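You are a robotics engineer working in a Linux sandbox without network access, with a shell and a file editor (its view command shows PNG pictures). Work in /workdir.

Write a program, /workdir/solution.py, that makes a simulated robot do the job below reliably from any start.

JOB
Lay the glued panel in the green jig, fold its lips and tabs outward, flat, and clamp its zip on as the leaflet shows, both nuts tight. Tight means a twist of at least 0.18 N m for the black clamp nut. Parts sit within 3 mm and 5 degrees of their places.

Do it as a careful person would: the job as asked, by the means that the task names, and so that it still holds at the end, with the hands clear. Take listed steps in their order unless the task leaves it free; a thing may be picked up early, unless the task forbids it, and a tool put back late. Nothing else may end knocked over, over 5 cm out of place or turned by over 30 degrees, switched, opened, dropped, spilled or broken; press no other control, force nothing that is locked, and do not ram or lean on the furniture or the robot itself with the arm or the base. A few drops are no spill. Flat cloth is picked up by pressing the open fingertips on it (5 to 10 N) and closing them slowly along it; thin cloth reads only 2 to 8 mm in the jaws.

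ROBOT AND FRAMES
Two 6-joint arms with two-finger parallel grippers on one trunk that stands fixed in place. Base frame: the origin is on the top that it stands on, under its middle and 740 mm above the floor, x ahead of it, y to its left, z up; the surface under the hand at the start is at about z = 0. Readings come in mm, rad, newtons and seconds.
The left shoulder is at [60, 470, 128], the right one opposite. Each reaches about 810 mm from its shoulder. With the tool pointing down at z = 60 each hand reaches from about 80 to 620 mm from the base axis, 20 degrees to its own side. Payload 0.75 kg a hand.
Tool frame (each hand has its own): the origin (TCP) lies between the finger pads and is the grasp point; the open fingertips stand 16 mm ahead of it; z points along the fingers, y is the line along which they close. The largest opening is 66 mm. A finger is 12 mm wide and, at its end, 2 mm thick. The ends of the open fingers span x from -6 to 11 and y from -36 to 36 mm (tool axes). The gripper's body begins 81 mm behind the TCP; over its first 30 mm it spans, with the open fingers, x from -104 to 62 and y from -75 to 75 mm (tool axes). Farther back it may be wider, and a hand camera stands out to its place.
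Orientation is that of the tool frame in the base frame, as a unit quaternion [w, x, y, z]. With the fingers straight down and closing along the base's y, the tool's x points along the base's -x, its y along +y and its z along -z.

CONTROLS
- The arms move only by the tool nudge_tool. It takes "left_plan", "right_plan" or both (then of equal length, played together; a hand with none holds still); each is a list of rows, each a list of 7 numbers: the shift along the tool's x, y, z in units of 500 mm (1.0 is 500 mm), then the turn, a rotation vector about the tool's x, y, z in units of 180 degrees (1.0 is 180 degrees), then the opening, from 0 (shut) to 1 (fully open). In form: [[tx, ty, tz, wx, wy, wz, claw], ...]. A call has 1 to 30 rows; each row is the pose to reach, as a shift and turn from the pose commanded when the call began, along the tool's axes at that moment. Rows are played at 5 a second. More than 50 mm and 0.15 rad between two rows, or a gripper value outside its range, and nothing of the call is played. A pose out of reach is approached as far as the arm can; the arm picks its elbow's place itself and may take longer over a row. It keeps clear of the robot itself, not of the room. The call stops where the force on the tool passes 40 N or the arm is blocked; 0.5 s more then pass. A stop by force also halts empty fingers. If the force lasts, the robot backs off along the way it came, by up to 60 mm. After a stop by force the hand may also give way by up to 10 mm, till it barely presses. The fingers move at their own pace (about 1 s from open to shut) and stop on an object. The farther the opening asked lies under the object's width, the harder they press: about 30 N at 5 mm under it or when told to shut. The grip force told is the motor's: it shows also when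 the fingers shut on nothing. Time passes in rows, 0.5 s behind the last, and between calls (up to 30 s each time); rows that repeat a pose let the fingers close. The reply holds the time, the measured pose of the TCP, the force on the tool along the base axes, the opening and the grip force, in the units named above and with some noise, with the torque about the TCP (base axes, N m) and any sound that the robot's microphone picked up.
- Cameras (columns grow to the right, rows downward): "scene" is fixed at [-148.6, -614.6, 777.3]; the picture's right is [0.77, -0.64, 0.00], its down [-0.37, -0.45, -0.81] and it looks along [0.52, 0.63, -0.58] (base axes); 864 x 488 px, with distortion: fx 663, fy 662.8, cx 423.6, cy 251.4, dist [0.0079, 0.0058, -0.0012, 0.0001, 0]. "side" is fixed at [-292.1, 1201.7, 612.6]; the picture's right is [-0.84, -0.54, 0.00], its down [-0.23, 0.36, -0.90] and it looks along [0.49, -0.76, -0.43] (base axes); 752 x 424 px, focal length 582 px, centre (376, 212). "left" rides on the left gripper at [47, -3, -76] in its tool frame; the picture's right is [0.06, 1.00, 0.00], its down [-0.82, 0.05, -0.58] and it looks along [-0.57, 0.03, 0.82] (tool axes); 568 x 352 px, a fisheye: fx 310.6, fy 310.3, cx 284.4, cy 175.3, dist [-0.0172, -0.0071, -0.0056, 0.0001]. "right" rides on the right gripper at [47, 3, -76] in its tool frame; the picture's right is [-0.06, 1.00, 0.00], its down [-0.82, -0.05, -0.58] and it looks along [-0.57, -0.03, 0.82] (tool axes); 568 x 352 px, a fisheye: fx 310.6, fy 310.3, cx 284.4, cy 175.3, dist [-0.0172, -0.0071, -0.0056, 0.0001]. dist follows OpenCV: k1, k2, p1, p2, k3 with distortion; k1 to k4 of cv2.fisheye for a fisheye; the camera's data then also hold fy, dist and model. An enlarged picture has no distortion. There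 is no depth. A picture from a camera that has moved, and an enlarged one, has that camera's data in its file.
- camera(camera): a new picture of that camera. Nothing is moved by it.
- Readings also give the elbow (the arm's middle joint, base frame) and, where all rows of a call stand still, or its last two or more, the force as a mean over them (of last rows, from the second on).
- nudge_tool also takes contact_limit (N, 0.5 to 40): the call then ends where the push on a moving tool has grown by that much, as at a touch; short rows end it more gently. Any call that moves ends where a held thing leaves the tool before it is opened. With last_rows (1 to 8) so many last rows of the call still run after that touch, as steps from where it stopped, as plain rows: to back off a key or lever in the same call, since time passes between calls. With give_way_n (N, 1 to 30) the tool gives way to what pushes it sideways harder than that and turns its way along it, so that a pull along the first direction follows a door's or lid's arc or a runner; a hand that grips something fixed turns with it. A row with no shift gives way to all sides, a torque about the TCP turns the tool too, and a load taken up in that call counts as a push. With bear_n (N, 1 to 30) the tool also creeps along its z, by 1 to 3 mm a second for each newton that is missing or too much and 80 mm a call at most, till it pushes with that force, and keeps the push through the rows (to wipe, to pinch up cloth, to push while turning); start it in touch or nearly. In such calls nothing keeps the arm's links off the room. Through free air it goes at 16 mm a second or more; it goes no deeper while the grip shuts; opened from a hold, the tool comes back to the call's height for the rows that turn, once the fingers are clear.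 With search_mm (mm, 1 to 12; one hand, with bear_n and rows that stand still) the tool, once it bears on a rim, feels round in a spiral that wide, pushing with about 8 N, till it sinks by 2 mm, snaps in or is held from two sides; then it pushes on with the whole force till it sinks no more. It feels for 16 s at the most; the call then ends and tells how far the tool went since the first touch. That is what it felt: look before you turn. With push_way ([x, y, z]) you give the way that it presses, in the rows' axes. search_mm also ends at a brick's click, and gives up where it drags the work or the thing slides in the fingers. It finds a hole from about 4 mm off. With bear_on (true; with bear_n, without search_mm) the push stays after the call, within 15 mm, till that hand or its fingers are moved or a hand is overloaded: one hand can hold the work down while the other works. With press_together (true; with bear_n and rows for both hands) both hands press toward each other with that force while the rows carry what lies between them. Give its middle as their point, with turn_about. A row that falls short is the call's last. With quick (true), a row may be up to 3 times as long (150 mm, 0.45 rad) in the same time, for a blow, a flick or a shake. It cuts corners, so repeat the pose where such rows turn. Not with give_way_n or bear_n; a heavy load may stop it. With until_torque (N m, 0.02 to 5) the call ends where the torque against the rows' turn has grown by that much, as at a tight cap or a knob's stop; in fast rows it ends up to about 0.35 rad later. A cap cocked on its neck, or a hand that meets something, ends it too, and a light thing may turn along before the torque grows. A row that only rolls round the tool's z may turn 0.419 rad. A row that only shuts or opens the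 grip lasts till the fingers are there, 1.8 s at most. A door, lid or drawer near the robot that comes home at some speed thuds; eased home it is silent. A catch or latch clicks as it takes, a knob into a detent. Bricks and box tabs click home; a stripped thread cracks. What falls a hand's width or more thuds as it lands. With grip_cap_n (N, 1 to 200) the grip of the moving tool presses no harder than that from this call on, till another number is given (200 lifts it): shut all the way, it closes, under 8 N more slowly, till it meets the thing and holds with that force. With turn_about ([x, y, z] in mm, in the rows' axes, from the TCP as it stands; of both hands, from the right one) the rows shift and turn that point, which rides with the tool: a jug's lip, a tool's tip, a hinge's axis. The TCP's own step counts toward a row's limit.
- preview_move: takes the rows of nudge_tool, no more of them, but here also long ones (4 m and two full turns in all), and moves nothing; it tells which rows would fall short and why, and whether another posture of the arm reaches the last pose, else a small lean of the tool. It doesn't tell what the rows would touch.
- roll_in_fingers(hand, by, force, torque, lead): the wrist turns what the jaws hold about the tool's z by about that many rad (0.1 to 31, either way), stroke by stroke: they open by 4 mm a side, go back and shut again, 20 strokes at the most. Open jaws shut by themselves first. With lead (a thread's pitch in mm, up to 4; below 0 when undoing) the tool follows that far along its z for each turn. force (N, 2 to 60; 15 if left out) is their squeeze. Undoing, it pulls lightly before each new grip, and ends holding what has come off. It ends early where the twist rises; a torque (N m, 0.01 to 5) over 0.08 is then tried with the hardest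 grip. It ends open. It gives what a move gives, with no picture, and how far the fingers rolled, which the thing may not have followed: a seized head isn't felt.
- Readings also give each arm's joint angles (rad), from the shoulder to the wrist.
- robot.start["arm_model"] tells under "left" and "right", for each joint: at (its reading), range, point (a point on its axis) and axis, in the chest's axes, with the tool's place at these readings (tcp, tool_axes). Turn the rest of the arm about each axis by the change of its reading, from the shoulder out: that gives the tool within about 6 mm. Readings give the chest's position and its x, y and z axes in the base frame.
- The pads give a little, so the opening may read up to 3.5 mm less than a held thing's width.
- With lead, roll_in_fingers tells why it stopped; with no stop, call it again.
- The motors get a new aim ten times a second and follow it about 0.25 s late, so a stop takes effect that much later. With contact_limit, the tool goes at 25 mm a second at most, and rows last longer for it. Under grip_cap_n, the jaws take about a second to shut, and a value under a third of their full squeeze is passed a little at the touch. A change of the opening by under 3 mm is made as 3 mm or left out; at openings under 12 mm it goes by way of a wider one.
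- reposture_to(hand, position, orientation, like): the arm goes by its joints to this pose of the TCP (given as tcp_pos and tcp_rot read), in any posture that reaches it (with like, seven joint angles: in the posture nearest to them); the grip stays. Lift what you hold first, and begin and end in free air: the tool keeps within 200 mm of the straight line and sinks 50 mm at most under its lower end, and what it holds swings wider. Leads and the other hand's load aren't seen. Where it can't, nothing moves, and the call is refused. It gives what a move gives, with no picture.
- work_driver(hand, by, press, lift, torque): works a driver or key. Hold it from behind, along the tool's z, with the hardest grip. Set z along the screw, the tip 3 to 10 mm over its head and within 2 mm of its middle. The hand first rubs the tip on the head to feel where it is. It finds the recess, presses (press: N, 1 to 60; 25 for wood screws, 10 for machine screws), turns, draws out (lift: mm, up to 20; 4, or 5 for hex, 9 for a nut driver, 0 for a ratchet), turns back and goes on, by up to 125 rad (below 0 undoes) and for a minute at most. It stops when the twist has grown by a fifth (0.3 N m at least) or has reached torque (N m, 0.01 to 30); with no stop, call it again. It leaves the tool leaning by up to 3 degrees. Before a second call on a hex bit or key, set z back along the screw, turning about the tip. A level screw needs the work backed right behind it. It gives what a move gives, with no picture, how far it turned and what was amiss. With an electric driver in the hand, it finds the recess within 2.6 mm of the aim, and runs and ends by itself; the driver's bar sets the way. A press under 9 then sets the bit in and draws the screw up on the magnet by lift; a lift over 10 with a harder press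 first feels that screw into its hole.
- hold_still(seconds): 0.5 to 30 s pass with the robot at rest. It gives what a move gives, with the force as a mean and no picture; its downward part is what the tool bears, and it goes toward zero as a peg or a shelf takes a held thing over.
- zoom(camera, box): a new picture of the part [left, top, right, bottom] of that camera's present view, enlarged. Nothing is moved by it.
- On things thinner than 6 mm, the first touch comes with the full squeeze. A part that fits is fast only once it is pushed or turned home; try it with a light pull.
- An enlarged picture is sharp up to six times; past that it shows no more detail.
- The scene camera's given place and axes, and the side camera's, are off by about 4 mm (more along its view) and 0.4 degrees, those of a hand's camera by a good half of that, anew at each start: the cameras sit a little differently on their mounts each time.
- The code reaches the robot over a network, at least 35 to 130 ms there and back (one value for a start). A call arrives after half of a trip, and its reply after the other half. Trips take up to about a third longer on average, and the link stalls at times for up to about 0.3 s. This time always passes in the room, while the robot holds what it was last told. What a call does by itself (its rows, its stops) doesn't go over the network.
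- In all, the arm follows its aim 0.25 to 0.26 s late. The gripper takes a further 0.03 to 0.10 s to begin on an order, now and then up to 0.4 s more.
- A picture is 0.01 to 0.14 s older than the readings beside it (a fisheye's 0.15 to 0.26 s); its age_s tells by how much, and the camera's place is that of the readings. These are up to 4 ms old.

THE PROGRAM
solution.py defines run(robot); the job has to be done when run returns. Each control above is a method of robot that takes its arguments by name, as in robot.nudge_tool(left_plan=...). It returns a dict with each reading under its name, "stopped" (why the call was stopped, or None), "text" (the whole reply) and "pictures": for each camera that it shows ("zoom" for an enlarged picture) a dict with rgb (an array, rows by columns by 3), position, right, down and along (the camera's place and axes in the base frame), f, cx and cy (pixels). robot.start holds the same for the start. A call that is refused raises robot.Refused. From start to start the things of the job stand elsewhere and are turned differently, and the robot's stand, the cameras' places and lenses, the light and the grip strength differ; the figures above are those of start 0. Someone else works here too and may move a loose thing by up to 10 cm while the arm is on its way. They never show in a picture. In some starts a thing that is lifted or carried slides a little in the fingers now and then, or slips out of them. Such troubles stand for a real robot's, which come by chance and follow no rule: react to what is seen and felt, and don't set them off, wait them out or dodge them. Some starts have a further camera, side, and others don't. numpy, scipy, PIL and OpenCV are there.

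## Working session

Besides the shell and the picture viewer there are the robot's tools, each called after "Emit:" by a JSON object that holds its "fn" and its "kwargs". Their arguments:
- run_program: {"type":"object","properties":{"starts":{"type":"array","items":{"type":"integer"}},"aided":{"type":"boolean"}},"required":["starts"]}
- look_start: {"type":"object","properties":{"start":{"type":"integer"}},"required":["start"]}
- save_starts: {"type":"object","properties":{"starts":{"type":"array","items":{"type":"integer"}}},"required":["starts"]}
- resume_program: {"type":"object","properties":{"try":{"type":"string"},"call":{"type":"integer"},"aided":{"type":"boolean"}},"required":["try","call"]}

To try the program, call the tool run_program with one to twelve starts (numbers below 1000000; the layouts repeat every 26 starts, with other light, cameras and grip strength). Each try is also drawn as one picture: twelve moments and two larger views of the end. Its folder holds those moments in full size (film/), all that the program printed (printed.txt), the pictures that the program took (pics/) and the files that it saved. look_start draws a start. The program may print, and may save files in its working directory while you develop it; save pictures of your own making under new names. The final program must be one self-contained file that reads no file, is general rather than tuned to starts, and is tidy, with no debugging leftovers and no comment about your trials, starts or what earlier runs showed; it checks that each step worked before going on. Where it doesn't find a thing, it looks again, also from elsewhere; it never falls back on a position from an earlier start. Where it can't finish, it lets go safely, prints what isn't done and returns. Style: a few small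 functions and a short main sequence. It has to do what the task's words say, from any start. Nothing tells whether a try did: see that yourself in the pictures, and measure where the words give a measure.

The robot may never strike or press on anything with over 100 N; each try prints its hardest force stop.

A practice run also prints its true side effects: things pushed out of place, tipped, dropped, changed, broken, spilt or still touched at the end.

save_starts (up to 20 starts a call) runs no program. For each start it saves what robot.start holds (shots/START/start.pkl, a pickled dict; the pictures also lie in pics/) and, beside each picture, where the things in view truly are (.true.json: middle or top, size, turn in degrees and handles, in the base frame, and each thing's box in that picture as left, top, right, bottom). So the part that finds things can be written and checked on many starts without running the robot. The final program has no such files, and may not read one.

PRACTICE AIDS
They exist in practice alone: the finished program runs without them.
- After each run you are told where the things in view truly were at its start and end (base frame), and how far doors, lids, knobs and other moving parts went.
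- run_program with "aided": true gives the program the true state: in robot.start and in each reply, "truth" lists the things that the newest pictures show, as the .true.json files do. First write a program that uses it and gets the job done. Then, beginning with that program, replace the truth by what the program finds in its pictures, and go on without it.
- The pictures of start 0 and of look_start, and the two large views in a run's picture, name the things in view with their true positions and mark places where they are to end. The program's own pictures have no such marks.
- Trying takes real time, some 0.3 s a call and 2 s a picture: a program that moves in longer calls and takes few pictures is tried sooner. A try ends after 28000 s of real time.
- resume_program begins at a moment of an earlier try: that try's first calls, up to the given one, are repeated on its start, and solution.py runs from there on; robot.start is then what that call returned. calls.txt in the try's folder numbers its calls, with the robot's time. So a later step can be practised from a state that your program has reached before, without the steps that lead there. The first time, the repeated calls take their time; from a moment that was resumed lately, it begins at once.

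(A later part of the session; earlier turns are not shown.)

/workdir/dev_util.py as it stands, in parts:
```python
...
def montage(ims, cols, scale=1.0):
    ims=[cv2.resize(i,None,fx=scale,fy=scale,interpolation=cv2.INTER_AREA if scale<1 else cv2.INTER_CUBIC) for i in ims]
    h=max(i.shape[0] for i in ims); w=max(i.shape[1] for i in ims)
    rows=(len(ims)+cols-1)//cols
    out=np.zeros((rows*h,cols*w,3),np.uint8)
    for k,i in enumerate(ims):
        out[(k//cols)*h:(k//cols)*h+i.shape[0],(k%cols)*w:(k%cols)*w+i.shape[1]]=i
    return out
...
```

```bash
cd /workdir && cat src/a_base.py src/b_models.py
```

```text
"""Zip window job: lay the panel in the jig, fold its flaps, stack zip, frame, pad and bar, tighten the nuts.

Lengths are mm, poses are 4x4 matrices.  Every thing has its own frame: z up from its underside, y along its length.
Models of the things are fitted to the edges in the pictures.  One Kalman filter holds their poses together with the
arms' joint offsets and the cameras' mounting errors, so each picture also calibrates the arm that took it.
"""
import cv2
import numpy as np
from scipy.spatial import ConvexHull
from scipy.spatial.transform import Rotation

inv = np.linalg.inv
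norm = np.linalg.norm
rad = np.radians


class Failed(Exception):
    """A step can't be finished."""


# ---------------------------------------------------------------- geometry

def pose(rotation=None, position=(0, 0, 0)):
    T = np.eye(4)
    T[:3, 3] = position
    if rotation is not None:
        u, _, vt = np.linalg.svd(rotation)
        T[:3, :3] = u @ vt
    return T


def shift(x=0.0, y=0.0, z=0.0):
    return pose(None, (x, y, z))


def turn(axis, degrees):
    return pose(Rotation.from_euler(axis, degrees, degrees=True).as_matrix())


def from_step(step):
    """Pose from a shift and a rotation vector."""
    T = shift(*step[:3])
    T[:3, :3] = cv2.Rodrigues(np.array(step[3:], float))[0]
    return T


def to_step(T):
    return np.r_[T[:3, 3], Rotation.from_matrix(T[:3, :3]).as_rotvec()]


def apply(T, points):
    return np.asarray(points, float) @ T[:3, :3].T + T[:3, 3]


def adjoint(T):
    R = T[:3, :3]
    return np.block([[R, np.cross(T[:3, 3], R.T).T], [np.zeros((3, 3)), R]])


def yaw_of(T):
    return np.degrees(np.arctan2(T[1, 0], T[0, 0]))


def tilt_of(T):
    return np.degrees(np.arccos(np.clip(abs(T[2, 2]), 0, 1)))


def wrap(degrees, period=360):
    return (degrees + period / 2) % period - period / 2


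def level(T, z):
    """The pose laid flat at height z."""
    return shift(T[0, 3], T[1, 3], z) @ turn('z', yaw_of(T))


def between(A, B, part):
    return A @ from_step(part * to_step(inv(A) @ B))


def rectangle(half_x, half_y, x=0.0, y=0.0, radius=0.0):
    """Counter-clockwise outline, with rounded corners if a radius is given."""
    outline = []
    for k, (sx, sy) in enumerate([(1, 1), (-1, 1), (-1, -1), (1, -1)]):
        for a in rad(90 * k + np.linspace(0, 90, 7 if radius else 1)):
            outline.append((x + sx * (half_x - radius) + radius * np.cos(a),
                            y + sy * (half_y - radius) + radius * np.sin(a)))
    return np.array(outline)


def circle(radius, x=0.0, y=0.0, corners=12):
    a = np.arange(corners) * 2 * np.pi / corners
    return np.c_[x + radius * np.cos(a), y + radius * np.sin(a)]


def lifted(outline, z):
    return np.c_[outline, np.full(len(outline), float(z))]


# ---------------------------------------------------------------- what the things look like

def ramp(value, low, high):
    return np.clip((value - low) / (high - low), 0, 1)


# How well a pixel fits a colour.  The arguments are logarithms relative to the table's colour:
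# brightness, red over green, blue over green.
COLOURS = {
    'green': lambda l, r, b: ramp(-r, .10, .22) * ramp(-r - b, .08, .22) * ramp(-l, .05, .25),
    'red': lambda l, r, b: ramp(r, .38, .55) * ramp(r + b, .2, .4),
    'black': lambda l, r, b: ramp(-l, .65, .95) * (1 - ramp(abs(r), .14, .26)),
    'pale': lambda l, r, b: ramp(b - r, .03, .09) * ramp(l, -.6, -.4) * ramp(b, -.02, .03),
    'white': lambda l, r, b: ramp(l + 1.5 * b, .08, .22) * ramp(l, -.15, 0),
    'metal': lambda l, r, b: ramp(b - r, .01, .06) * ramp(l, -.85, -.6) * ramp(r, -.2, -.12),
    'brass': lambda l, r, b: ramp(-b, .35, .6) * ramp(l, -1.1, -.7),
    'bright': lambda l, r, b: ramp(l, -1.0, -.7),
}


class Outline:
    """Edges of an upright prism, with a colour on their left.  Seen sides of a solid one count as that colour."""

    def __init__(self, corners, top, colour, bottom=None, closed=True, beyond=None, spacing=4.0):
        corners = np.asarray(corners, float)
        self.top, self.bottom, self.colour, self.beyond = top, bottom, colour, beyond
        points, ways = [], []
        for a, b in list(zip(corners, np.roll(corners, -1, 0)))[:None if closed else -1]:
            count = max(1, int(norm(b - a) / spacing))
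            points += [a + (b - a) * (k + .5) / count for k in range(count)]
            ways += [(b - a) / norm(b - a)] * count
        self.points, self.ways = np.array(points), lifted(ways, 0)

    def seen_from(self, eye):
        points = lifted(self.points, self.top)
        if self.bottom is not None:
            points[np.cross(eye - points, self.ways)[:, 2] > 0, 2] = self.bottom
        return points


class Model:
    def __init__(self, name, colour, corners, height, outlines, hole=None):
        self.name, self.colour, self.corners, self.height = name, colour, np.array(corners), height
        self.outlines, self.hole = outlines, hole
        self.hull = ConvexHull(np.r_[lifted(corners, 0), lifted(corners, height)]).equations


JIG_TOP, REST_TOP, STUD_Y, STUD_TOP, BLOCK_TOP = 20.0, 14.0, 135.0, 53.4, 31.3
WINDOW_X, WINDOW_HALF_LENGTH, WINDOW_HALF_WIDTH = 30.5, 86.0, 6.5


def jig_model():
    corners = [(53.3, -155.5), (53.3, 155.5), (-114.3, 155.5), (-114.3, 40.5), (-70.3, 40.5), (-70.3, -40.5),
               (-114.3, -40.5), (-114.3, -155.5)]
    outlines = [Outline(corners, JIG_TOP - .5, 'green', 0, beyond='bright')]
    for s in (1, -1):
        block = s * np.array([(-22, 107), (-22, 149), (22, 149), (22, 107)])
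        outlines.append(Outline(block, BLOCK_TOP, 'green', closed=False, beyond='bright'))
        outlines += [Outline(circle(4.85, x, s * 142)[::-1], JIG_TOP + .5, 'green', beyond='bright')
                     for x in (-100.5, 39.5)]
    return Model('jig', 'green', corners, JIG_TOP, outlines)


def strip_model(name, colour, half_x, half_y, height, solid, holes=()):
    corners = rectangle(half_x, half_y)
    bottom = 0 if solid else None
    outlines = [Outline(corners, height, colour, bottom)] + [Outline(h[::-1], height, colour, bottom) for h in holes]
    return Model(name, colour, corners, height, outlines, holes[0] if len(holes) == 1 else None)


def panel_model():
    corners = rectangle(69.5, 105, radius=22)
    return Model('panel', 'pale', corners, 1.2, [Outline(corners, 1.2, 'pale')], rectangle(6.5, 86, WINDOW_X))


def nut_model():
    return Model('nut', 'black', circle(14), 15, [Outline(circle(13.8, corners=24), 15, 'black', 0)])


JIG, PANEL, NUT = jig_model(), panel_model(), nut_model()
ZIP = strip_model('zip', 'black', 15, 116, 1, True)
FRAME = strip_model('frame', 'white', 17, 98, 2, False, [rectangle(6, 86)])
PAD = strip_model('pad', 'red', 15, 116, 6, True, [rectangle(6, 85.5)])
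BAR = strip_model('bar', 'metal', 16, 149, 8, False, [circle(3.5, 0, y) for y in (STUD_Y, -STUD_Y)])

# The finger on the tool's +y side, measured from the inner edge of its tip.
TIP_X, TIP_Z = 2.5, 16.0
FINGER = ConvexHull([(TIP_X + s * x, y, z) for s in (1, -1) for x, y, z in
                     [(5.2, 0, TIP_Z), (5.2, 1.5, TIP_Z), (29, 4, -46), (29, 22, -46), (32, 4, -54), (32, 23, -54),
                      (22, 5, -81), (22, 23, -81)]]).equations
```

```bash
cd /workdir && cat src/c_vision.py src/d_arm.py
```

```text
# ---------------------------------------------------------------- pictures

class Picture:
    """One picture with its lens.  Camera axes: x right, y down, z along the view."""

    def __init__(self, data):
        self.lens = {k: v for k, v in data.items() if k != 'rgb'}
        self.told = pose(np.c_[data['right'], data['down'], data['along']], data['position'])
        self.rgb = cv2.GaussianBlur(np.asarray(data['rgb'], np.float32), (0, 0), .6)
        self.size = np.array(self.rgb.shape[1::-1])
        self.tones, self.maps = None, {}

    def project(self, points):
        lens, (x, y, z) = self.lens, np.moveaxis(points, -1, 0)
        k, r = lens.get('dist', np.zeros(5)), np.maximum(np.hypot(x, y), 1e-9)
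        if lens.get('model') == 'fisheye':
            t = np.minimum(np.arctan2(r, z), 1.4)
            s = t * (1 + k[0] * t ** 2 + k[1] * t ** 4 + k[2] * t ** 6 + k[3] * t ** 8) / r
            a, b = x * s, y * s
        else:
            a, b = x / np.maximum(z, .2 * r), y / np.maximum(z, .2 * r)
            r2 = np.minimum(a * a + b * b, 1)
            s = 1 + k[0] * r2 + k[1] * r2 ** 2 + k[4] * r2 ** 3
            a, b = (a * s + 2 * k[2] * a * b + k[3] * (r2 + 2 * a * a),
                    b * s + 2 * k[3] * a * b + k[2] * (r2 + 2 * b * b))
        return np.stack([lens['cx'] + lens['f'] * a, lens['cy'] + lens.get('fy', lens['f']) * b], -1)

    def rays(self, pixels):
        """Approximate directions of view."""
        a, b = np.moveaxis((pixels - (self.lens['cx'], self.lens['cy'])) / self.lens['f'], -1, 0)
        if self.lens.get('model') != 'fisheye':
            return np.stack([a, b, np.ones_like(a)], -1)
        r, k = np.maximum(np.hypot(a, b), 1e-9), self.lens['dist']
        t = r / (1 + k[0] * r ** 2 + k[1] * r ** 4 + k[2] * r ** 6)
        return np.stack([a * np.sin(t) / r, b * np.sin(t) / r, np.cos(t)], -1)

    @staticmethod
    def sample(image, pixels):
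        pixels = pixels.astype(np.float32)
        return cv2.remap(image, pixels[..., 0], pixels[..., 1], cv2.INTER_LINEAR)

    def table_colour(self):
        """The commonest bright colour on the table's plane."""
        grid = np.mgrid[100:560:8, -350:520:8, 0:1].reshape(3, -1).T
        pixels = self.project(apply(inv(self.told), grid))
        colours = self.sample(self.rgb, pixels[None, ((pixels > 1) & (pixels < self.size - 2)).all(1)])[0] + 1
        colours = colours[colours.mean(1) > .7 * np.percentile(colours.mean(1), 85)]
        hues = np.log(colours[:, [0, 2]] / colours[:, [1]])
        near = norm(hues[:, None] - hues[None, ::3], axis=2) < .03
        return np.median(colours[::3][near[near.sum(1).argmax()]], 0)

    def balance(self, table):
        scaled = (self.rgb + 6) / (table + 6).astype(np.float32)
        red, green, blue = np.moveaxis(np.log(scaled), -1, 0)
        self.tones = (np.log(scaled.mean(2)), red - green, blue - green)

    def colour(self, name):
        if name not in self.maps:
            self.maps[name] = COLOURS[name](*self.tones).astype(np.float32)
        return self.maps[name]

    def clear_of(self, solids, margin=1.5):
        """1 where none of the solids (pose in camera axes, hull planes) is in view."""
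        grid = np.stack(np.meshgrid(np.arange(1.5, self.size[0], 4), np.arange(1.5, self.size[1], 4)), -1)
        rays, clear = self.rays(grid), np.ones(grid.shape[:2], np.float32)
        for T, planes in solids:
            rate = rays @ (T[:3, :3] @ planes[:, :3].T)
            reach = -(planes[:, :3] @ inv(T)[:3, 3] + planes[:, 3] - margin) / np.where(rate == 0, 1e-9, rate)
            clear[np.where(rate < 0, reach, 0).max(-1) < np.where(rate >= 0, reach, np.inf).min(-1)] = 0
        return cv2.resize(cv2.erode(clear, None), tuple(self.size), interpolation=cv2.INTER_NEAREST)

    def find_edges(self, outline, pixels, normals, reach, clear):
        """Along each normal, the strongest edge with the outline's colour on its inner side only."""
        steps = np.arange(-np.ceil(reach.max()) - 3, np.ceil(reach.max()) + 3.1, .5)
        lines = pixels[:, None] + steps[:, None] * normals[:, None]
        along = (normals[:, ::-1] * (1, -1))[:, None]

        def profile(image):
            return sum(self.sample(image, lines + k * along) for k in (-1, 0, 1)) / 3

        rgb, colour, free = profile(self.rgb), profile(self.colour(outline.colour)), profile(clear) > .99
        slope = norm(rgb[:, 7:-5] - rgb[:, 5:-7], axis=2)
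        score = slope * np.clip(colour[:, 1:-11] - colour[:, 11:-1] - .3, 0, .5) * 2 * free[:, :-12] * free[:, 12:]
        if outline.beyond:
            score *= profile(self.colour(outline.beyond))[:, 11:-1]
        steps = steps[6:-6]
        score *= (slope >= np.roll(slope, 1, 1)) & (slope >= np.roll(slope, -1, 1)) & (abs(steps) <= reach[:, None])
        score *= np.exp(-.5 * (steps / reach[:, None]) ** 2)
        i, j = np.arange(len(score)), score[:, 1:-1].argmax(1) + 1
        before, peak, after = slope[i, j - 1], slope[i, j], slope[i, j + 1]
        offsets = steps[j] + np.clip(.25 * (before - after) / (before - 2 * peak + after - 1e-6), -.25, .25)
        middle = len(steps) // 2
        return offsets, score[i, j] > 2.5, free[:, middle] & free[:, middle + 12]


# ---------------------------------------------------------------- what the robot believes

class Belief:
    """Joint covariance of the small errors of everything that is estimated; each part owns a block of it."""

    def __init__(self):
        self.parts, self.cov = [], np.zeros((0, 0))

    def add(self, part, spread):
        start = len(self.cov)
        self.cov = np.pad(self.cov, (0, len(spread)))
        part.block = np.arange(start, len(self.cov))
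        self.parts.append(part)
        self.loosen(part.block, spread)

    def loosen(self, block, spread, keep=0.0):
        """Keep only a share of what is known about a block."""
        self.cov[block, :] *= keep
        self.cov[:, block] *= keep
        self.cov[block, block] += (1 - keep ** 2) * np.square(spread)

    def correct(self, step):
        for part in self.parts:
            part.correct(step[part.block])


class Thing:
    """A thing's pose: in the base frame, or in the tool frame of the hand that holds it."""

    def __init__(self, belief, model):
        self.belief, self.model, self.name = belief, model, model.name
        self.local, self.holder, self.known = np.eye(4), None, False
        belief.add(self, np.zeros(6))

    @property
    def pose(self):
        return self.holder.tool() @ self.local if self.holder else self.local

    def put(self, local, spread, holder=None):
        """Spread: mm along its x, y, z, then degrees about them."""
        self.local, self.holder, self.known = local, holder, True
        self.belief.loosen(self.block, np.r_[spread[:3], rad(spread[3:])])

    def correct(self, step):
        self.local = self.local @ from_step(step)


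class Camera:
    """A fixed camera; its mounting error is estimated."""

    def __init__(self, robot, belief, name):
        self.robot, self.belief, self.name = robot, belief, name
        self.mount, self.table = np.eye(4), Picture(robot.start['pictures'][name]).table_colour()
        belief.add(self, self.first_spread())

    def first_spread(self):
        return np.r_[4, 4, 7, rad([.4, .4, .4])]

    def correct(self, step):
        self.mount = self.mount @ from_step(step)

    def take(self):
        picture = Picture(self.robot.camera(camera=self.name)['pictures'][self.name])
        picture.balance(self.table)
        return picture

    def eye(self, picture):
        return picture.told @ self.mount

    def blockers(self):
        return []

    def sensitivity(self, picture, thing):
        """How the errors move a thing in the camera's axes."""
        rates = np.zeros((6, len(self.belief.cov)))
        rates[:, self.block[:6]] = -np.eye(6)
        rates[:, thing.block] = adjoint(inv(self.eye(picture)) @ thing.pose)
        return rates


def match_edges(camera, picture, thing, clear, cov, widest):
    """The thing's edges as found in the picture: offsets from the model (px), their rates, and which were found."""
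    T, rates = inv(camera.eye(picture)) @ thing.pose, camera.sensitivity(picture, thing)
    matches = []
    for outline in thing.model.outlines:
        points = apply(T, outline.seen_from(inv(T)[:3, 3]))
        pixels = picture.project(points)
        slopes = np.stack([picture.project(points + .1 * e) - pixels for e in np.eye(3)], -1) / .1
        ways = np.einsum('nij,nj->ni', slopes, outline.ways @ T[:3, :3].T)
        normals = ways[:, ::-1] * (-1, 1) / (norm(ways, axis=1, keepdims=True) + 1e-9)
        inside = ((pixels > -widest) & (pixels < picture.size + widest)).all(1) & (points[:, 2] > 10)
        if inside.any():
            pull = np.einsum('ni,nij->nj', normals, slopes)[inside]
            rows = np.c_[pull, np.cross(points[inside], pull)] @ rates
            reach = np.clip(3 * np.sqrt(np.maximum(((rows @ cov) * rows).sum(1), 0)), 2.5, widest)
            matches.append((rows, *picture.find_edges(outline, pixels[inside], normals[inside], reach, clear)))
    if not matches:
        return np.zeros((0, len(cov))), np.zeros(0), np.zeros(0, bool), np.zeros(0, bool)
    return [np.concatenate(column) for column in zip(*matches)]


def fit(camera, picture, things, covers=(), first_step=None, least=.45, widest=30):
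    """Update the belief so that the things' models lie on the picture's edges; undone unless every thing fits.

    Each thing may be hidden by the fingers, by the things after it and by the covers."""
    belief = camera.belief
    total = np.zeros(len(belief.cov)) if first_step is None else first_step.copy()
    belief.correct(total)
    eye = inv(camera.eye(picture))
    solids = [(eye @ t.pose, t.model.hull) for t in list(things) + list(covers)]
    fingers = picture.clear_of([(eye @ T, planes) for T, planes in camera.blockers()])
    clears = [fingers * picture.clear_of(solids[k + 1:]) for k in range(len(things))]
    for reach in [r for r in (30, 22, 16, 11, 8, 6, 4, 3, 2.5, 2.5) if r <= widest]:
        matches = [match_edges(camera, picture, t, c, belief.cov, reach) for t, c in zip(things, clears)]
        rows, offsets, found, _ = [np.concatenate(column) for column in zip(*matches)]
        rows, offsets, step = rows[found], offsets[found], np.zeros(len(total))
        for scale in (reach / 2, reach / 4, reach / 5):
            weights = 1 / (1 + ((offsets - rows @ step) / scale) ** 2) / max(reach / 3, 1) ** 2
            system = np.eye(len(total)) + belief.cov @ (rows.T * weights) @ rows
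            step = np.linalg.solve(system, belief.cov @ (rows.T * weights) @ (offsets + rows @ total)) - total
        belief.correct(step)
        total += step
    hits = [(found & (abs(offsets - rows @ step) < 1)).sum() for rows, offsets, found, _ in matches]
    shares = [n / max(m[3].sum(), 1) for n, m in zip(hits, matches)]
    surprise = total @ np.linalg.solve(belief.cov + 1e-10 * np.eye(len(total)), total)
    good = min(hits) >= 8 and min(shares) >= least and surprise < 60
    camera.report = (hits, np.round(shares, 2), round(surprise, 1), good)
    if good:
        cov = np.linalg.solve(system, belief.cov)
        belief.cov = (cov + cov.T) / 2
    else:
        belief.correct(-total)
    return good


def candidates(camera, picture, model, z, centre, radius, yaws, count=3):
    """Poses at height z, within a radius of a centre, at which the picture shows the model's colour and outline."""
    cell = 1.0 if model is NUT else 2.5
    half = int((abs(model.corners).max() * 1.3 + 14) / cell)
    span = np.arange(-int(radius / cell) - half, int(radius / cell) + half + 1) * cell
    xs, ys = np.meshgrid(centre[0] + span, centre[1] + span)
    eye = inv(camera.eye(picture))
    pixels = picture.project(apply(eye, np.stack([xs, ys, np.full_like(xs, z + model.height * .6)], -1)))
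    clear = picture.sample(picture.clear_of([(eye @ T, planes) for T, planes in camera.blockers()]), pixels)
    votes = (2 * picture.sample(picture.colour(model.colour), pixels) - 1) * clear
    best, best_yaw = np.full(xs.shape, -9.0), np.zeros(xs.shape)
    for yaw in yaws:
        body = np.zeros((2 * half + 1,) * 2, np.uint8)
        for outline, value in ((model.corners, 1), (model.hole, 0)):
            if outline is not None:
                corners = (apply(turn('z', yaw), lifted(outline, 0))[:, :2] / cell + half) * 16
                cv2.fillPoly(body, [corners.astype(np.int32)], value, shift=4)
        grown = cv2.dilate(body, cv2.getStructuringElement(cv2.MORPH_ELLIPSE, (2 * int(12 / cell) + 1,) * 2)) - body
        score = cv2.filter2D(votes, -1, body / body.sum() - grown / grown.sum(), borderType=cv2.BORDER_CONSTANT) / 2
        best_yaw[score > best] = yaw
        best = np.maximum(best, score)
    best[np.hypot(xs - centre[0], ys - centre[1]) > radius] = -9
    poses = []
    while len(poses) < count and best.max() > .25:
        k = np.unravel_index(best.argmax(), best.shape)
        poses.append((shift(xs[k], ys[k], z) @ turn('z', best_yaw[k]), best[k]))
        best[np.hypot(xs - xs[k], ys - ys[k]) < 26] = -9
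    return poses


# ---------------------------------------------------------------- arms

DOWN = turn('y', 180)
JOINTS = [0, 1, 3, 4, 5, 6]                           # the readings' third joint doesn't exist on these arms
LOOSE = rad([.05, .08, .1, .1, .15, .1])              # part of the joints' error that changes with the posture
MAX_OPENING = 66.0


class Arm(Camera):
    """An arm with its hand camera.  Poses are those of the true tool, with the joints' offsets taken into account."""

    def __init__(self, robot, belief, name):
        super().__init__(robot, belief, name)
        model = robot.start['arm_model'][name]
        self.axes = np.array(model['axis'])[JOINTS]
        self.axes /= norm(self.axes, axis=1, keepdims=True)
        self.pivots = np.array(model['point'])[JOINTS] + robot.start['chest position']
        self.home = np.array(model['at'])[JOINTS]
        self.home_tool = pose(np.array(model['tool_axes']).T, np.add(model['tcp'], robot.start['chest position']))
        self.limits = np.array(model['range'])[JOINTS]
        self.offsets, self.loose = np.zeros(6), np.zeros(6)
        self.play = rad([.14, .92, .42, .17, .22, .2])  # how far each joint trails its command, either way
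        self.tension = np.zeros(6)                       # how much of that is taken up now
        self.opening = MAX_OPENING
        self.read(robot.start)
        self.pictured = self.joints

    def first_spread(self):
        return np.r_[2, 2, 2, rad([.25] * 3), rad([1.5, 1.2, 1.2, 2.5, 2, 2.5]), LOOSE]

    def correct(self, step):
        super().correct(step[:6])
        self.offsets, self.loose = self.offsets + step[6:12], self.loose + step[12:]

    def forward(self, joints):
        """The tool's pose and each joint's twist in the base frame."""
        T, twists = np.eye(4), []
        for axis, pivot, angle in zip(self.axes, self.pivots, joints - self.home):
            way = T[:3, :3] @ axis
            twists.append(np.r_[np.cross(apply(T, pivot), way), way])
            T = T @ shift(*pivot) @ from_step(np.r_[0, 0, 0, axis * angle]) @ shift(*-pivot)
        return T @ self.home_tool, np.array(twists).T

    def inverse(self, target, joints):
        for _ in range(40):
            T, twists = self.forward(joints)
            step = np.linalg.solve(adjoint(inv(T)) @ twists, to_step(inv(T) @ target))
            joints = joints + step * min(1, .3 / (abs(step).max() + 1e-12))
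            if abs(step).max() < 1e-4:
                return joints
        return None

    def read(self, reply):
        w, x, y, z = reply[self.name + '_tcp_rot']
        told = pose(Rotation.from_quat([x, y, z, w]).as_matrix(), reply[self.name + '_tcp_pos'])
        rough = np.array(reply[self.name + '_joint angles'])[JOINTS]
        joints = self.inverse(told, rough)
        self.joints = rough if joints is None else joints
        self.width = reply[self.name + '_gripper_width']
        self.force = np.array(reply[self.name + '_contact_force'])
        self.reply = reply

    def error(self):
        return self.offsets + self.loose

    def tool(self):
        return self.forward(self.joints + self.error())[0]

    def take(self):
        keep = np.exp(-norm(self.joints - self.pictured) / .3 - .05)
        self.belief.loosen(self.block[12:], LOOSE, keep)
        self.loose, self.pictured = self.loose * keep, self.joints
        picture = super().take()
        picture.on_tool = inv(self.forward(self.joints)[0]) @ picture.told
        return picture

    def eye(self, picture):
        return self.tool() @ picture.on_tool @ self.mount

    def blockers(self):
        return [(self.tool() @ np.diag([1, s, 1, 1]) @ shift(y=self.width / 2), FINGER) for s in (1, -1)]

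    def sensitivity(self, picture, thing):
        rates = super().sensitivity(picture, thing)
        if thing.holder is not self:
            twists = adjoint(inv(self.eye(picture))) @ self.forward(self.joints + self.error())[1]
            rates[:, self.block[6:]] = -np.c_[twists, twists]
        return rates

    def plan(self, targets, pace=40.0, start=None):
        """Joint readings along straight lines through the targets, one for each row; None if out of reach."""
        joints = (self.joints if start is None else start) + self.error()
        T, path = self.forward(joints)[0], []
        for target in targets:
            step = to_step(inv(T) @ target)
            count = int(np.ceil(max(norm(step[:3]) / pace, norm(step[3:]) / min(.11, pace / 100), 1e-6)))
            for k in range(1, count + 1):
                joints = self.inverse(between(T, target, k / count), joints)
                if joints is None or not self.allows(joints - self.error()):
                    return None
                path.append(joints - self.error())
            T = target
        return path

    def allows(self, joints):
        return (joints > self.limits[:, 0] + .05).all() and (joints < self.limits[:, 1] - .05).all()

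    def sag(self, joints):
        """The shoulder and elbow hang lower the farther the arm reaches."""
        reach = norm((self.forward(joints)[0][:3, 3] - self.pivots[0])[:2])
        return rad([0, .0024, 0, 0, 0, 0]) * reach

    def send(self, commands, opening=None, **options):
        """Play rows of joint commands and keep track of how far each joint trails."""
        now = self.joints + self.tension - self.sag(self.joints)
        self.opening = self.opening if opening is None else opening
        origin, rows = inv(self.forward(now)[0]), []
        last = np.eye(4)
        for command in commands:
            T = origin @ self.forward(command)[0]
            step = to_step(inv(last) @ T)
            count = int(max(norm(step[:3]) / 48, norm(step[3:]) / .145)) + 1
            rows += [to_step(between(last, T, k / count)) for k in range(1, count + 1)]
            last = T
        claw = float(np.clip(self.opening / MAX_OPENING, 0, 1))
        plan = [[*map(float, row / (500, 500, 500, np.pi, np.pi, np.pi)), claw] for row in rows]
        self.read(self.robot.nudge_tool(**{self.name + '_plan': plan}, **options))
        if self.reply['stopped']:
            self.tension = np.zeros(6)
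            return False
        self.tension = np.clip(commands[-1] + self.sag(self.joints) - self.joints, -self.play, self.play)
        return True

    def follow(self, path, opening=None, **options):
        """Go through joint readings, leading each joint by its friction."""
        for first in range(0, len(path), 22):
            tension, last, commands = self.tension, self.joints, []
            for joints in path[first:first + 22]:
                tension = np.clip(tension + (joints - last) * self.play / rad(.012), -self.play, self.play)
                commands.append(joints + tension - self.sag(joints))
                last = joints
            if not self.send(commands, opening, **options):
                return False
        return True

    def move(self, *targets, pace=40.0, opening=None):
        path = self.plan(targets, pace)
        if path is None:
            raise Failed(f"the {self.name} hand can't reach its place")
        if not self.follow(path, opening):
            raise Failed(f'the {self.name} hand was stopped: {self.reply["stopped"]}')

    def miss(self, target, lever=100.0):
        """The larger of the fingertips' distance from the target and what the turn makes at a lever."""
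        step = to_step(inv(target @ shift(z=TIP_Z)) @ self.tool() @ shift(z=TIP_Z))
        return max(norm(step[:3]), norm(step[3:]) * lever)

    def settle(self, target, within=.4, lever=100.0, tries=6):
        for _ in range(tries):
            if self.miss(target, lever) < within:
                break
            self.move(target, pace=10)

    def grip(self, opening, **options):
        self.send([self.joints + self.tension - self.sag(self.joints)] * 2, opening, **options)
```

```bash
cd /workdir && cat dev.py e1.py mk.sh dev_util.py
```

```text
# ---- dev helpers (not in final)
import pickle, json, time
np.set_printoptions(precision=2, suppress=True, linewidth=170)
LOG=open('log.txt','a')
def log(*a):
    print(*a,file=LOG); LOG.flush()
def overlay(camera,picture,things,name,sc=2):
    im=cv2.resize(np.clip(picture.rgb[:,:,::-1],0,255).astype(np.uint8),None,fx=sc,fy=sc,interpolation=cv2.INTER_CUBIC)
    for t in things:
        T=inv(camera.eye(picture))@t.pose
        for o in t.model.outlines:
            P=apply(T,o.seen_from(inv(T)[:3,3]))
            for u,v in (picture.project(P[P[:,2]>5])+.5)*sc-.5:
                if abs(u)<5000 and abs(v)<5000: cv2.circle(im,(int(u*16),int(v*16)),16,(255,0,255),-1,cv2.LINE_AA,4)
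    if name: cv2.imwrite(name,im)
    return im
def truth_of(reply,name): return [t for t in reply.get('truth',[]) if name in t['name']]
def tpose(t): return shift(t['centre'][0],t['centre'][1],t['foot_top_z'][0])@turn('z',t['yaw']+90)
def st(T):
    s=to_step(T); return np.r_[s[:3],np.degrees(s[3:])]
class Rec:
    """robot proxy: counts calls, keeps the replies"""
    def __init__(s,robot): s.r=robot; s.start=robot.start; s.Refused=robot.Refused; s.n=0; s.calls=[]; s.truth={}
    def __getattr__(s,k):
        f=getattr(s.r,k)
        def g(**kw):
            r=f(**kw); s.n+=1; s.calls.append((k,kw,r)); s.last=r
            for t in r.get('truth',[]): s.truth[t['name']]=t
            return r
        return g
    def dump(s): pickle.dump(dict(start=s.start,calls=s.calls),open('rec.pkl','wb'))
def run(robot):
    robot=Rec(robot)
    try: main(robot)
    finally: robot.dump()
def main(robot):
    B=Belief(); scene=Camera(robot,B,'scene'); L=Arm(robot,B,'left'); R=Arm(robot,B,'right'); jig=Thing(B,JIG)
    log('table',scene.table,L.table,R.table)
    R.move(shift(300,-330,260)@turn('z',30)@DOWN)
    pic=scene.take(); c=candidates(scene,pic,JIG,0,(330,130),200,range(-20,21,4)); log([(st(T),s) for T,s in c])
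    jig.put(c[0][0],[8,8,.1,.02,.02,3]); fit(scene,pic,[jig]); log('scene',scene.report,st(jig.pose))
    for k,(x,y,z,yaw) in enumerate([(-110,0,210,0),(-60,70,150,-90),(-70,-10,130,45),(-80,0,110,-30)]):
        L.move(jig.pose@shift(x,y,z)@turn('z',yaw)@DOWN); pic=L.take()
        fit(L,pic,[jig]); log('L',L.report,st(jig.pose),np.degrees(L.offsets),st(L.mount)); overlay(L,pic,[jig],f'o{k}.png')
    rng=np.random.default_rng(0)
    base=jig.pose@shift(0,0,70)@turn('z',-90)@DOWN
    for k in range(8):
        T=base@from_step(np.r_[rng.normal(0,[1,3][k%2],3),rng.normal(0,.005,3)])
        for i in range(4):
            L.move(T,pace=10 if k else 40); log(k,i,st(inv(T)@L.tool()),np.degrees(L.tension))
    tr={t['name']:t for t in robot.start['truth']}
    nuts=truth_of(robot.start,'clamp nut')
    def views(arm,T,specs):
        for x,y,z,yaw,pitch,w in specs:
            try: arm.move(level(T,0)@shift(x,y,z)@turn('z',yaw)@turn('y',pitch)@DOWN,opening=w); arm.take()
            except Failed as e: log(e)
    views(L,tpose(tr['red press pad']),[(-60,0,150,0,0,66),(0,20,90,-90,0,66),(0,0,45,-90,0,50),(0,0,100,-90,0,50)])
    views(L,tpose(tr['press bar']),[(0,20,90,-90,0,66),(0,0,45,-90,0,50),(-40,0,150,-90,0,66)])
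    for n in nuts: views(L,shift(*n['centre']),[(0,0,150,-45,0,66),(0,0,55,-45,0,66),(0,0,150,-45,0,66)])
    views(L,tpose(tr['glued purse panel']),[(0,0,200,0,0,66),(10,0,110,0,0,66),(30,20,110,-90,0,66),(30,0,45,-90,0,66),(30,0,45,-90,0,0),(30,0,200,-45,0,66)])
    L.move(shift(250,400,250)@DOWN)
    for k,(x,y,z,yaw,pitch) in enumerate([(-80,-200,200,60,-10),(-40,-150,140,90,-20),(-110,-150,130,30,0)]):
        R.move(jig.pose@shift(x,y,z)@turn('z',yaw)@turn('y',pitch)@DOWN); pic=R.take()
        fit(R,pic,[jig]); log('R',R.report,st(jig.pose),np.degrees(R.offsets),st(R.mount)); overlay(R,pic,[jig],f'r{k}.png')
    views(R,tpose(tr['black zip']),[(0,0,200,-60,0,66),(0,0,120,-90,0,66),(0,0,45,-90,0,50),(0,0,100,-90,0,66)])
    views(R,tpose(tr['white stiffener frame']),[(0,0,120,-90,0,66),(0,0,45,-90,0,50),(0,0,100,-90,0,66)])
#!/bin/bash
# usage: mk.sh exp.py  -> solution.py = src/* + dev.py + exp
cd /workdir; cat src/*.py dev.py "$@" > solution.py; python3 -c "import ast;ast.parse(open('solution.py').read())"
import numpy as np, cv2, pickle, json, glob
def montage(ims, cols, scale=1.0):
    ims=[cv2.resize(i,None,fx=scale,fy=scale,interpolation=cv2.INTER_AREA if scale<1 else cv2.INTER_CUBIC) for i in ims]
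    h=max(i.shape[0] for i in ims); w=max(i.shape[1] for i in ims)
    rows=(len(ims)+cols-1)//cols
    out=np.zeros((rows*h,cols*w,3),np.uint8)
    for k,i in enumerate(ims):
        out[(k//cols)*h:(k//cols)*h+i.shape[0],(k%cols)*w:(k%cols)*w+i.shape[1]]=i
    return out
np.set_printoptions(precision=2, suppress=True, linewidth=170)
def load(run,n):
    f=glob.glob(f'runs/{run}*/pics/{n:03d}_*.png')[0] if isinstance(n,int) else glob.glob(f'runs/{run}*/pics/{n}.png')[0]
    c=json.load(open(f[:-4]+'.json')); c['rgb']=cv2.imread(f)[:,:,::-1].copy()
    for k in ['position','right','down','along']: c[k]=np.array(c[k])
    return c
def ray(c,u,v):
    d=c['along']+c['right']*(u-c['cx'])/c['f']+c['down']*(v-c['cy'])/c.get('fy',c['f']); return d/np.linalg.norm(d)
def onz(c,u,v,z):
    d=ray(c,u,v); return c['position']+d*(z-c['position'][2])/d[2]
def tri(obs):
    A=np.zeros((3,3));b=np.zeros(3)
    for c,u,v in obs:
        d=ray(c,u,v); M=np.eye(3)-np.outer(d,d); A+=M; b+=M@c['position']
    return np.linalg.solve(A,b)
```

```bash
cd /workdir && python3 -c "
from dev_util import *
ims=[cv2.imread(f'runs/009_start4/{n}.png') for n in ['o0','o1','o2','o3','r0','r2']]
cv2.imwrite('v/m.png',montage(ims,2,0.8))"
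```

```text
(no output)
```

View /workdir/v/m.png

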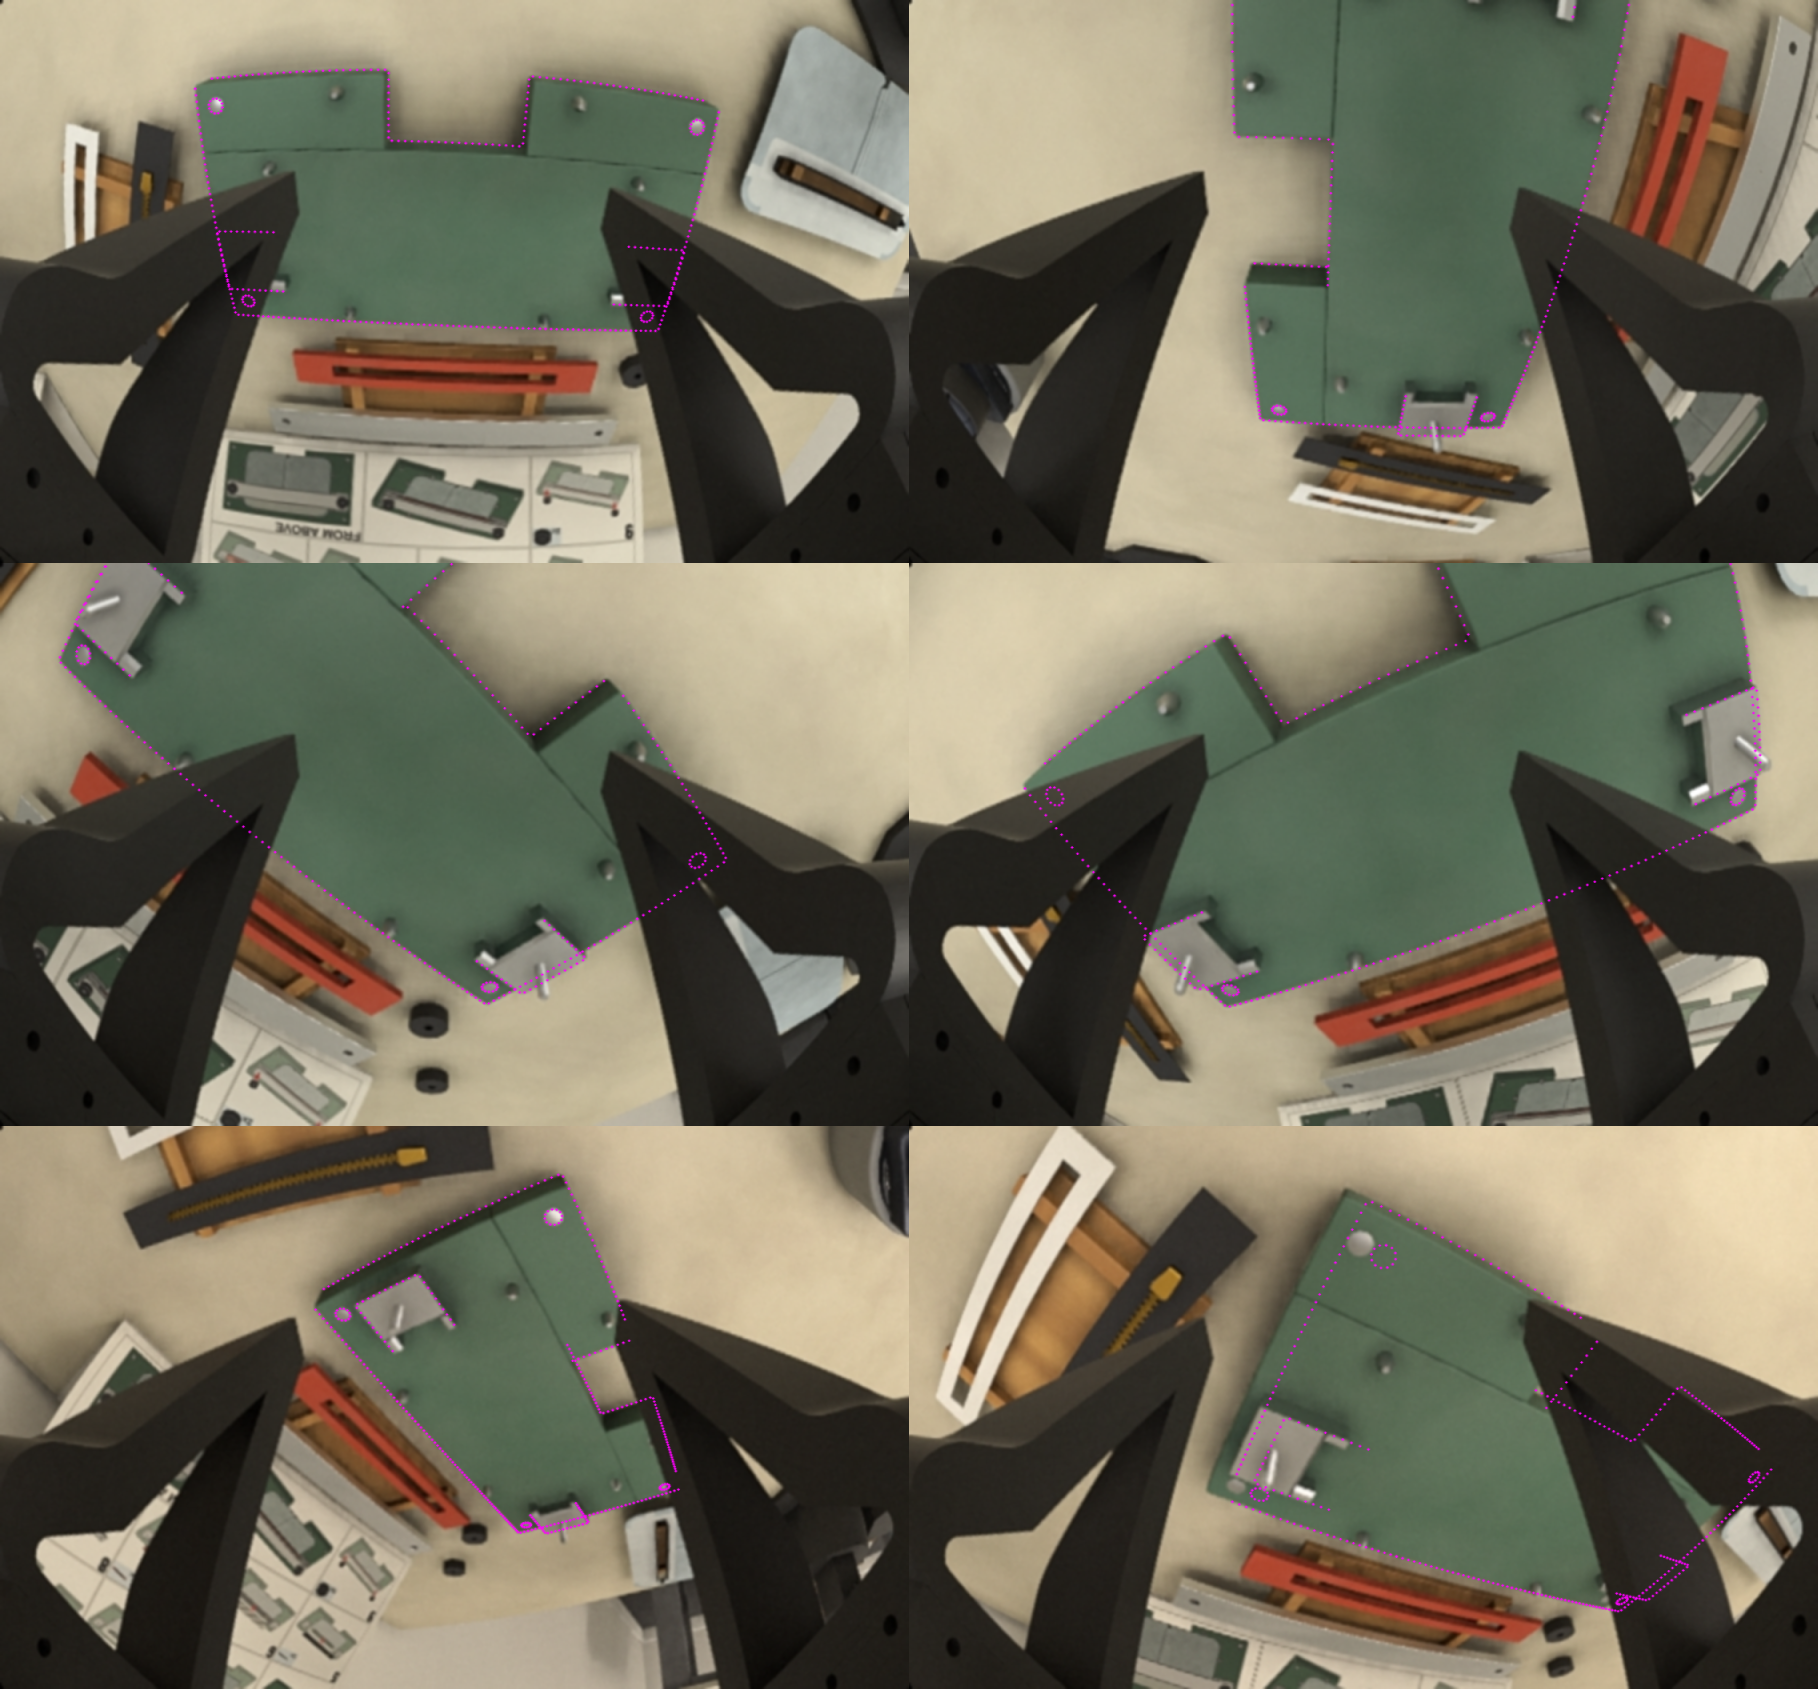

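```bash
cd /workdir && ls runs/009_start4/pics | grep png | tr '\n' ' '; python3 -c "
from dev_util import *
fs=sorted(glob.glob('runs/009_start4/pics/*.png'))
print(len(fs))
ims=[cv2.imread(f) for f in fs if 'left' in f][-19:]
cv2.imwrite('v/m.png',montage(ims[:13],3,1.0))
cv2.imwrite('v/m2.png',montage(ims[13:]+[cv2.imread(f) for f in fs if 'right' in f][-6:],3,1.0))"
```

```text
000_left.png 000_right.png 000_scene.png 000_side.png 002_scene.png 004_left.png 007_left.png 010_left.png 012_left.png 052_left.png 054_left.png 056_left.png 059_left.png 061_left.png 063_left.png 066_left.png 068_left.png 070_left.png 073_left.png 075_left.png 077_left.png 079_left.png 082_left.png 084_left.png 087_left.png 089_left.png 091_left.png 093_left.png 097_right.png 099_right.png 102_right.png 104_right.png 106_right.png 108_right.png 111_right.png 113_right.png 115_right.png 117_right.png 38
```

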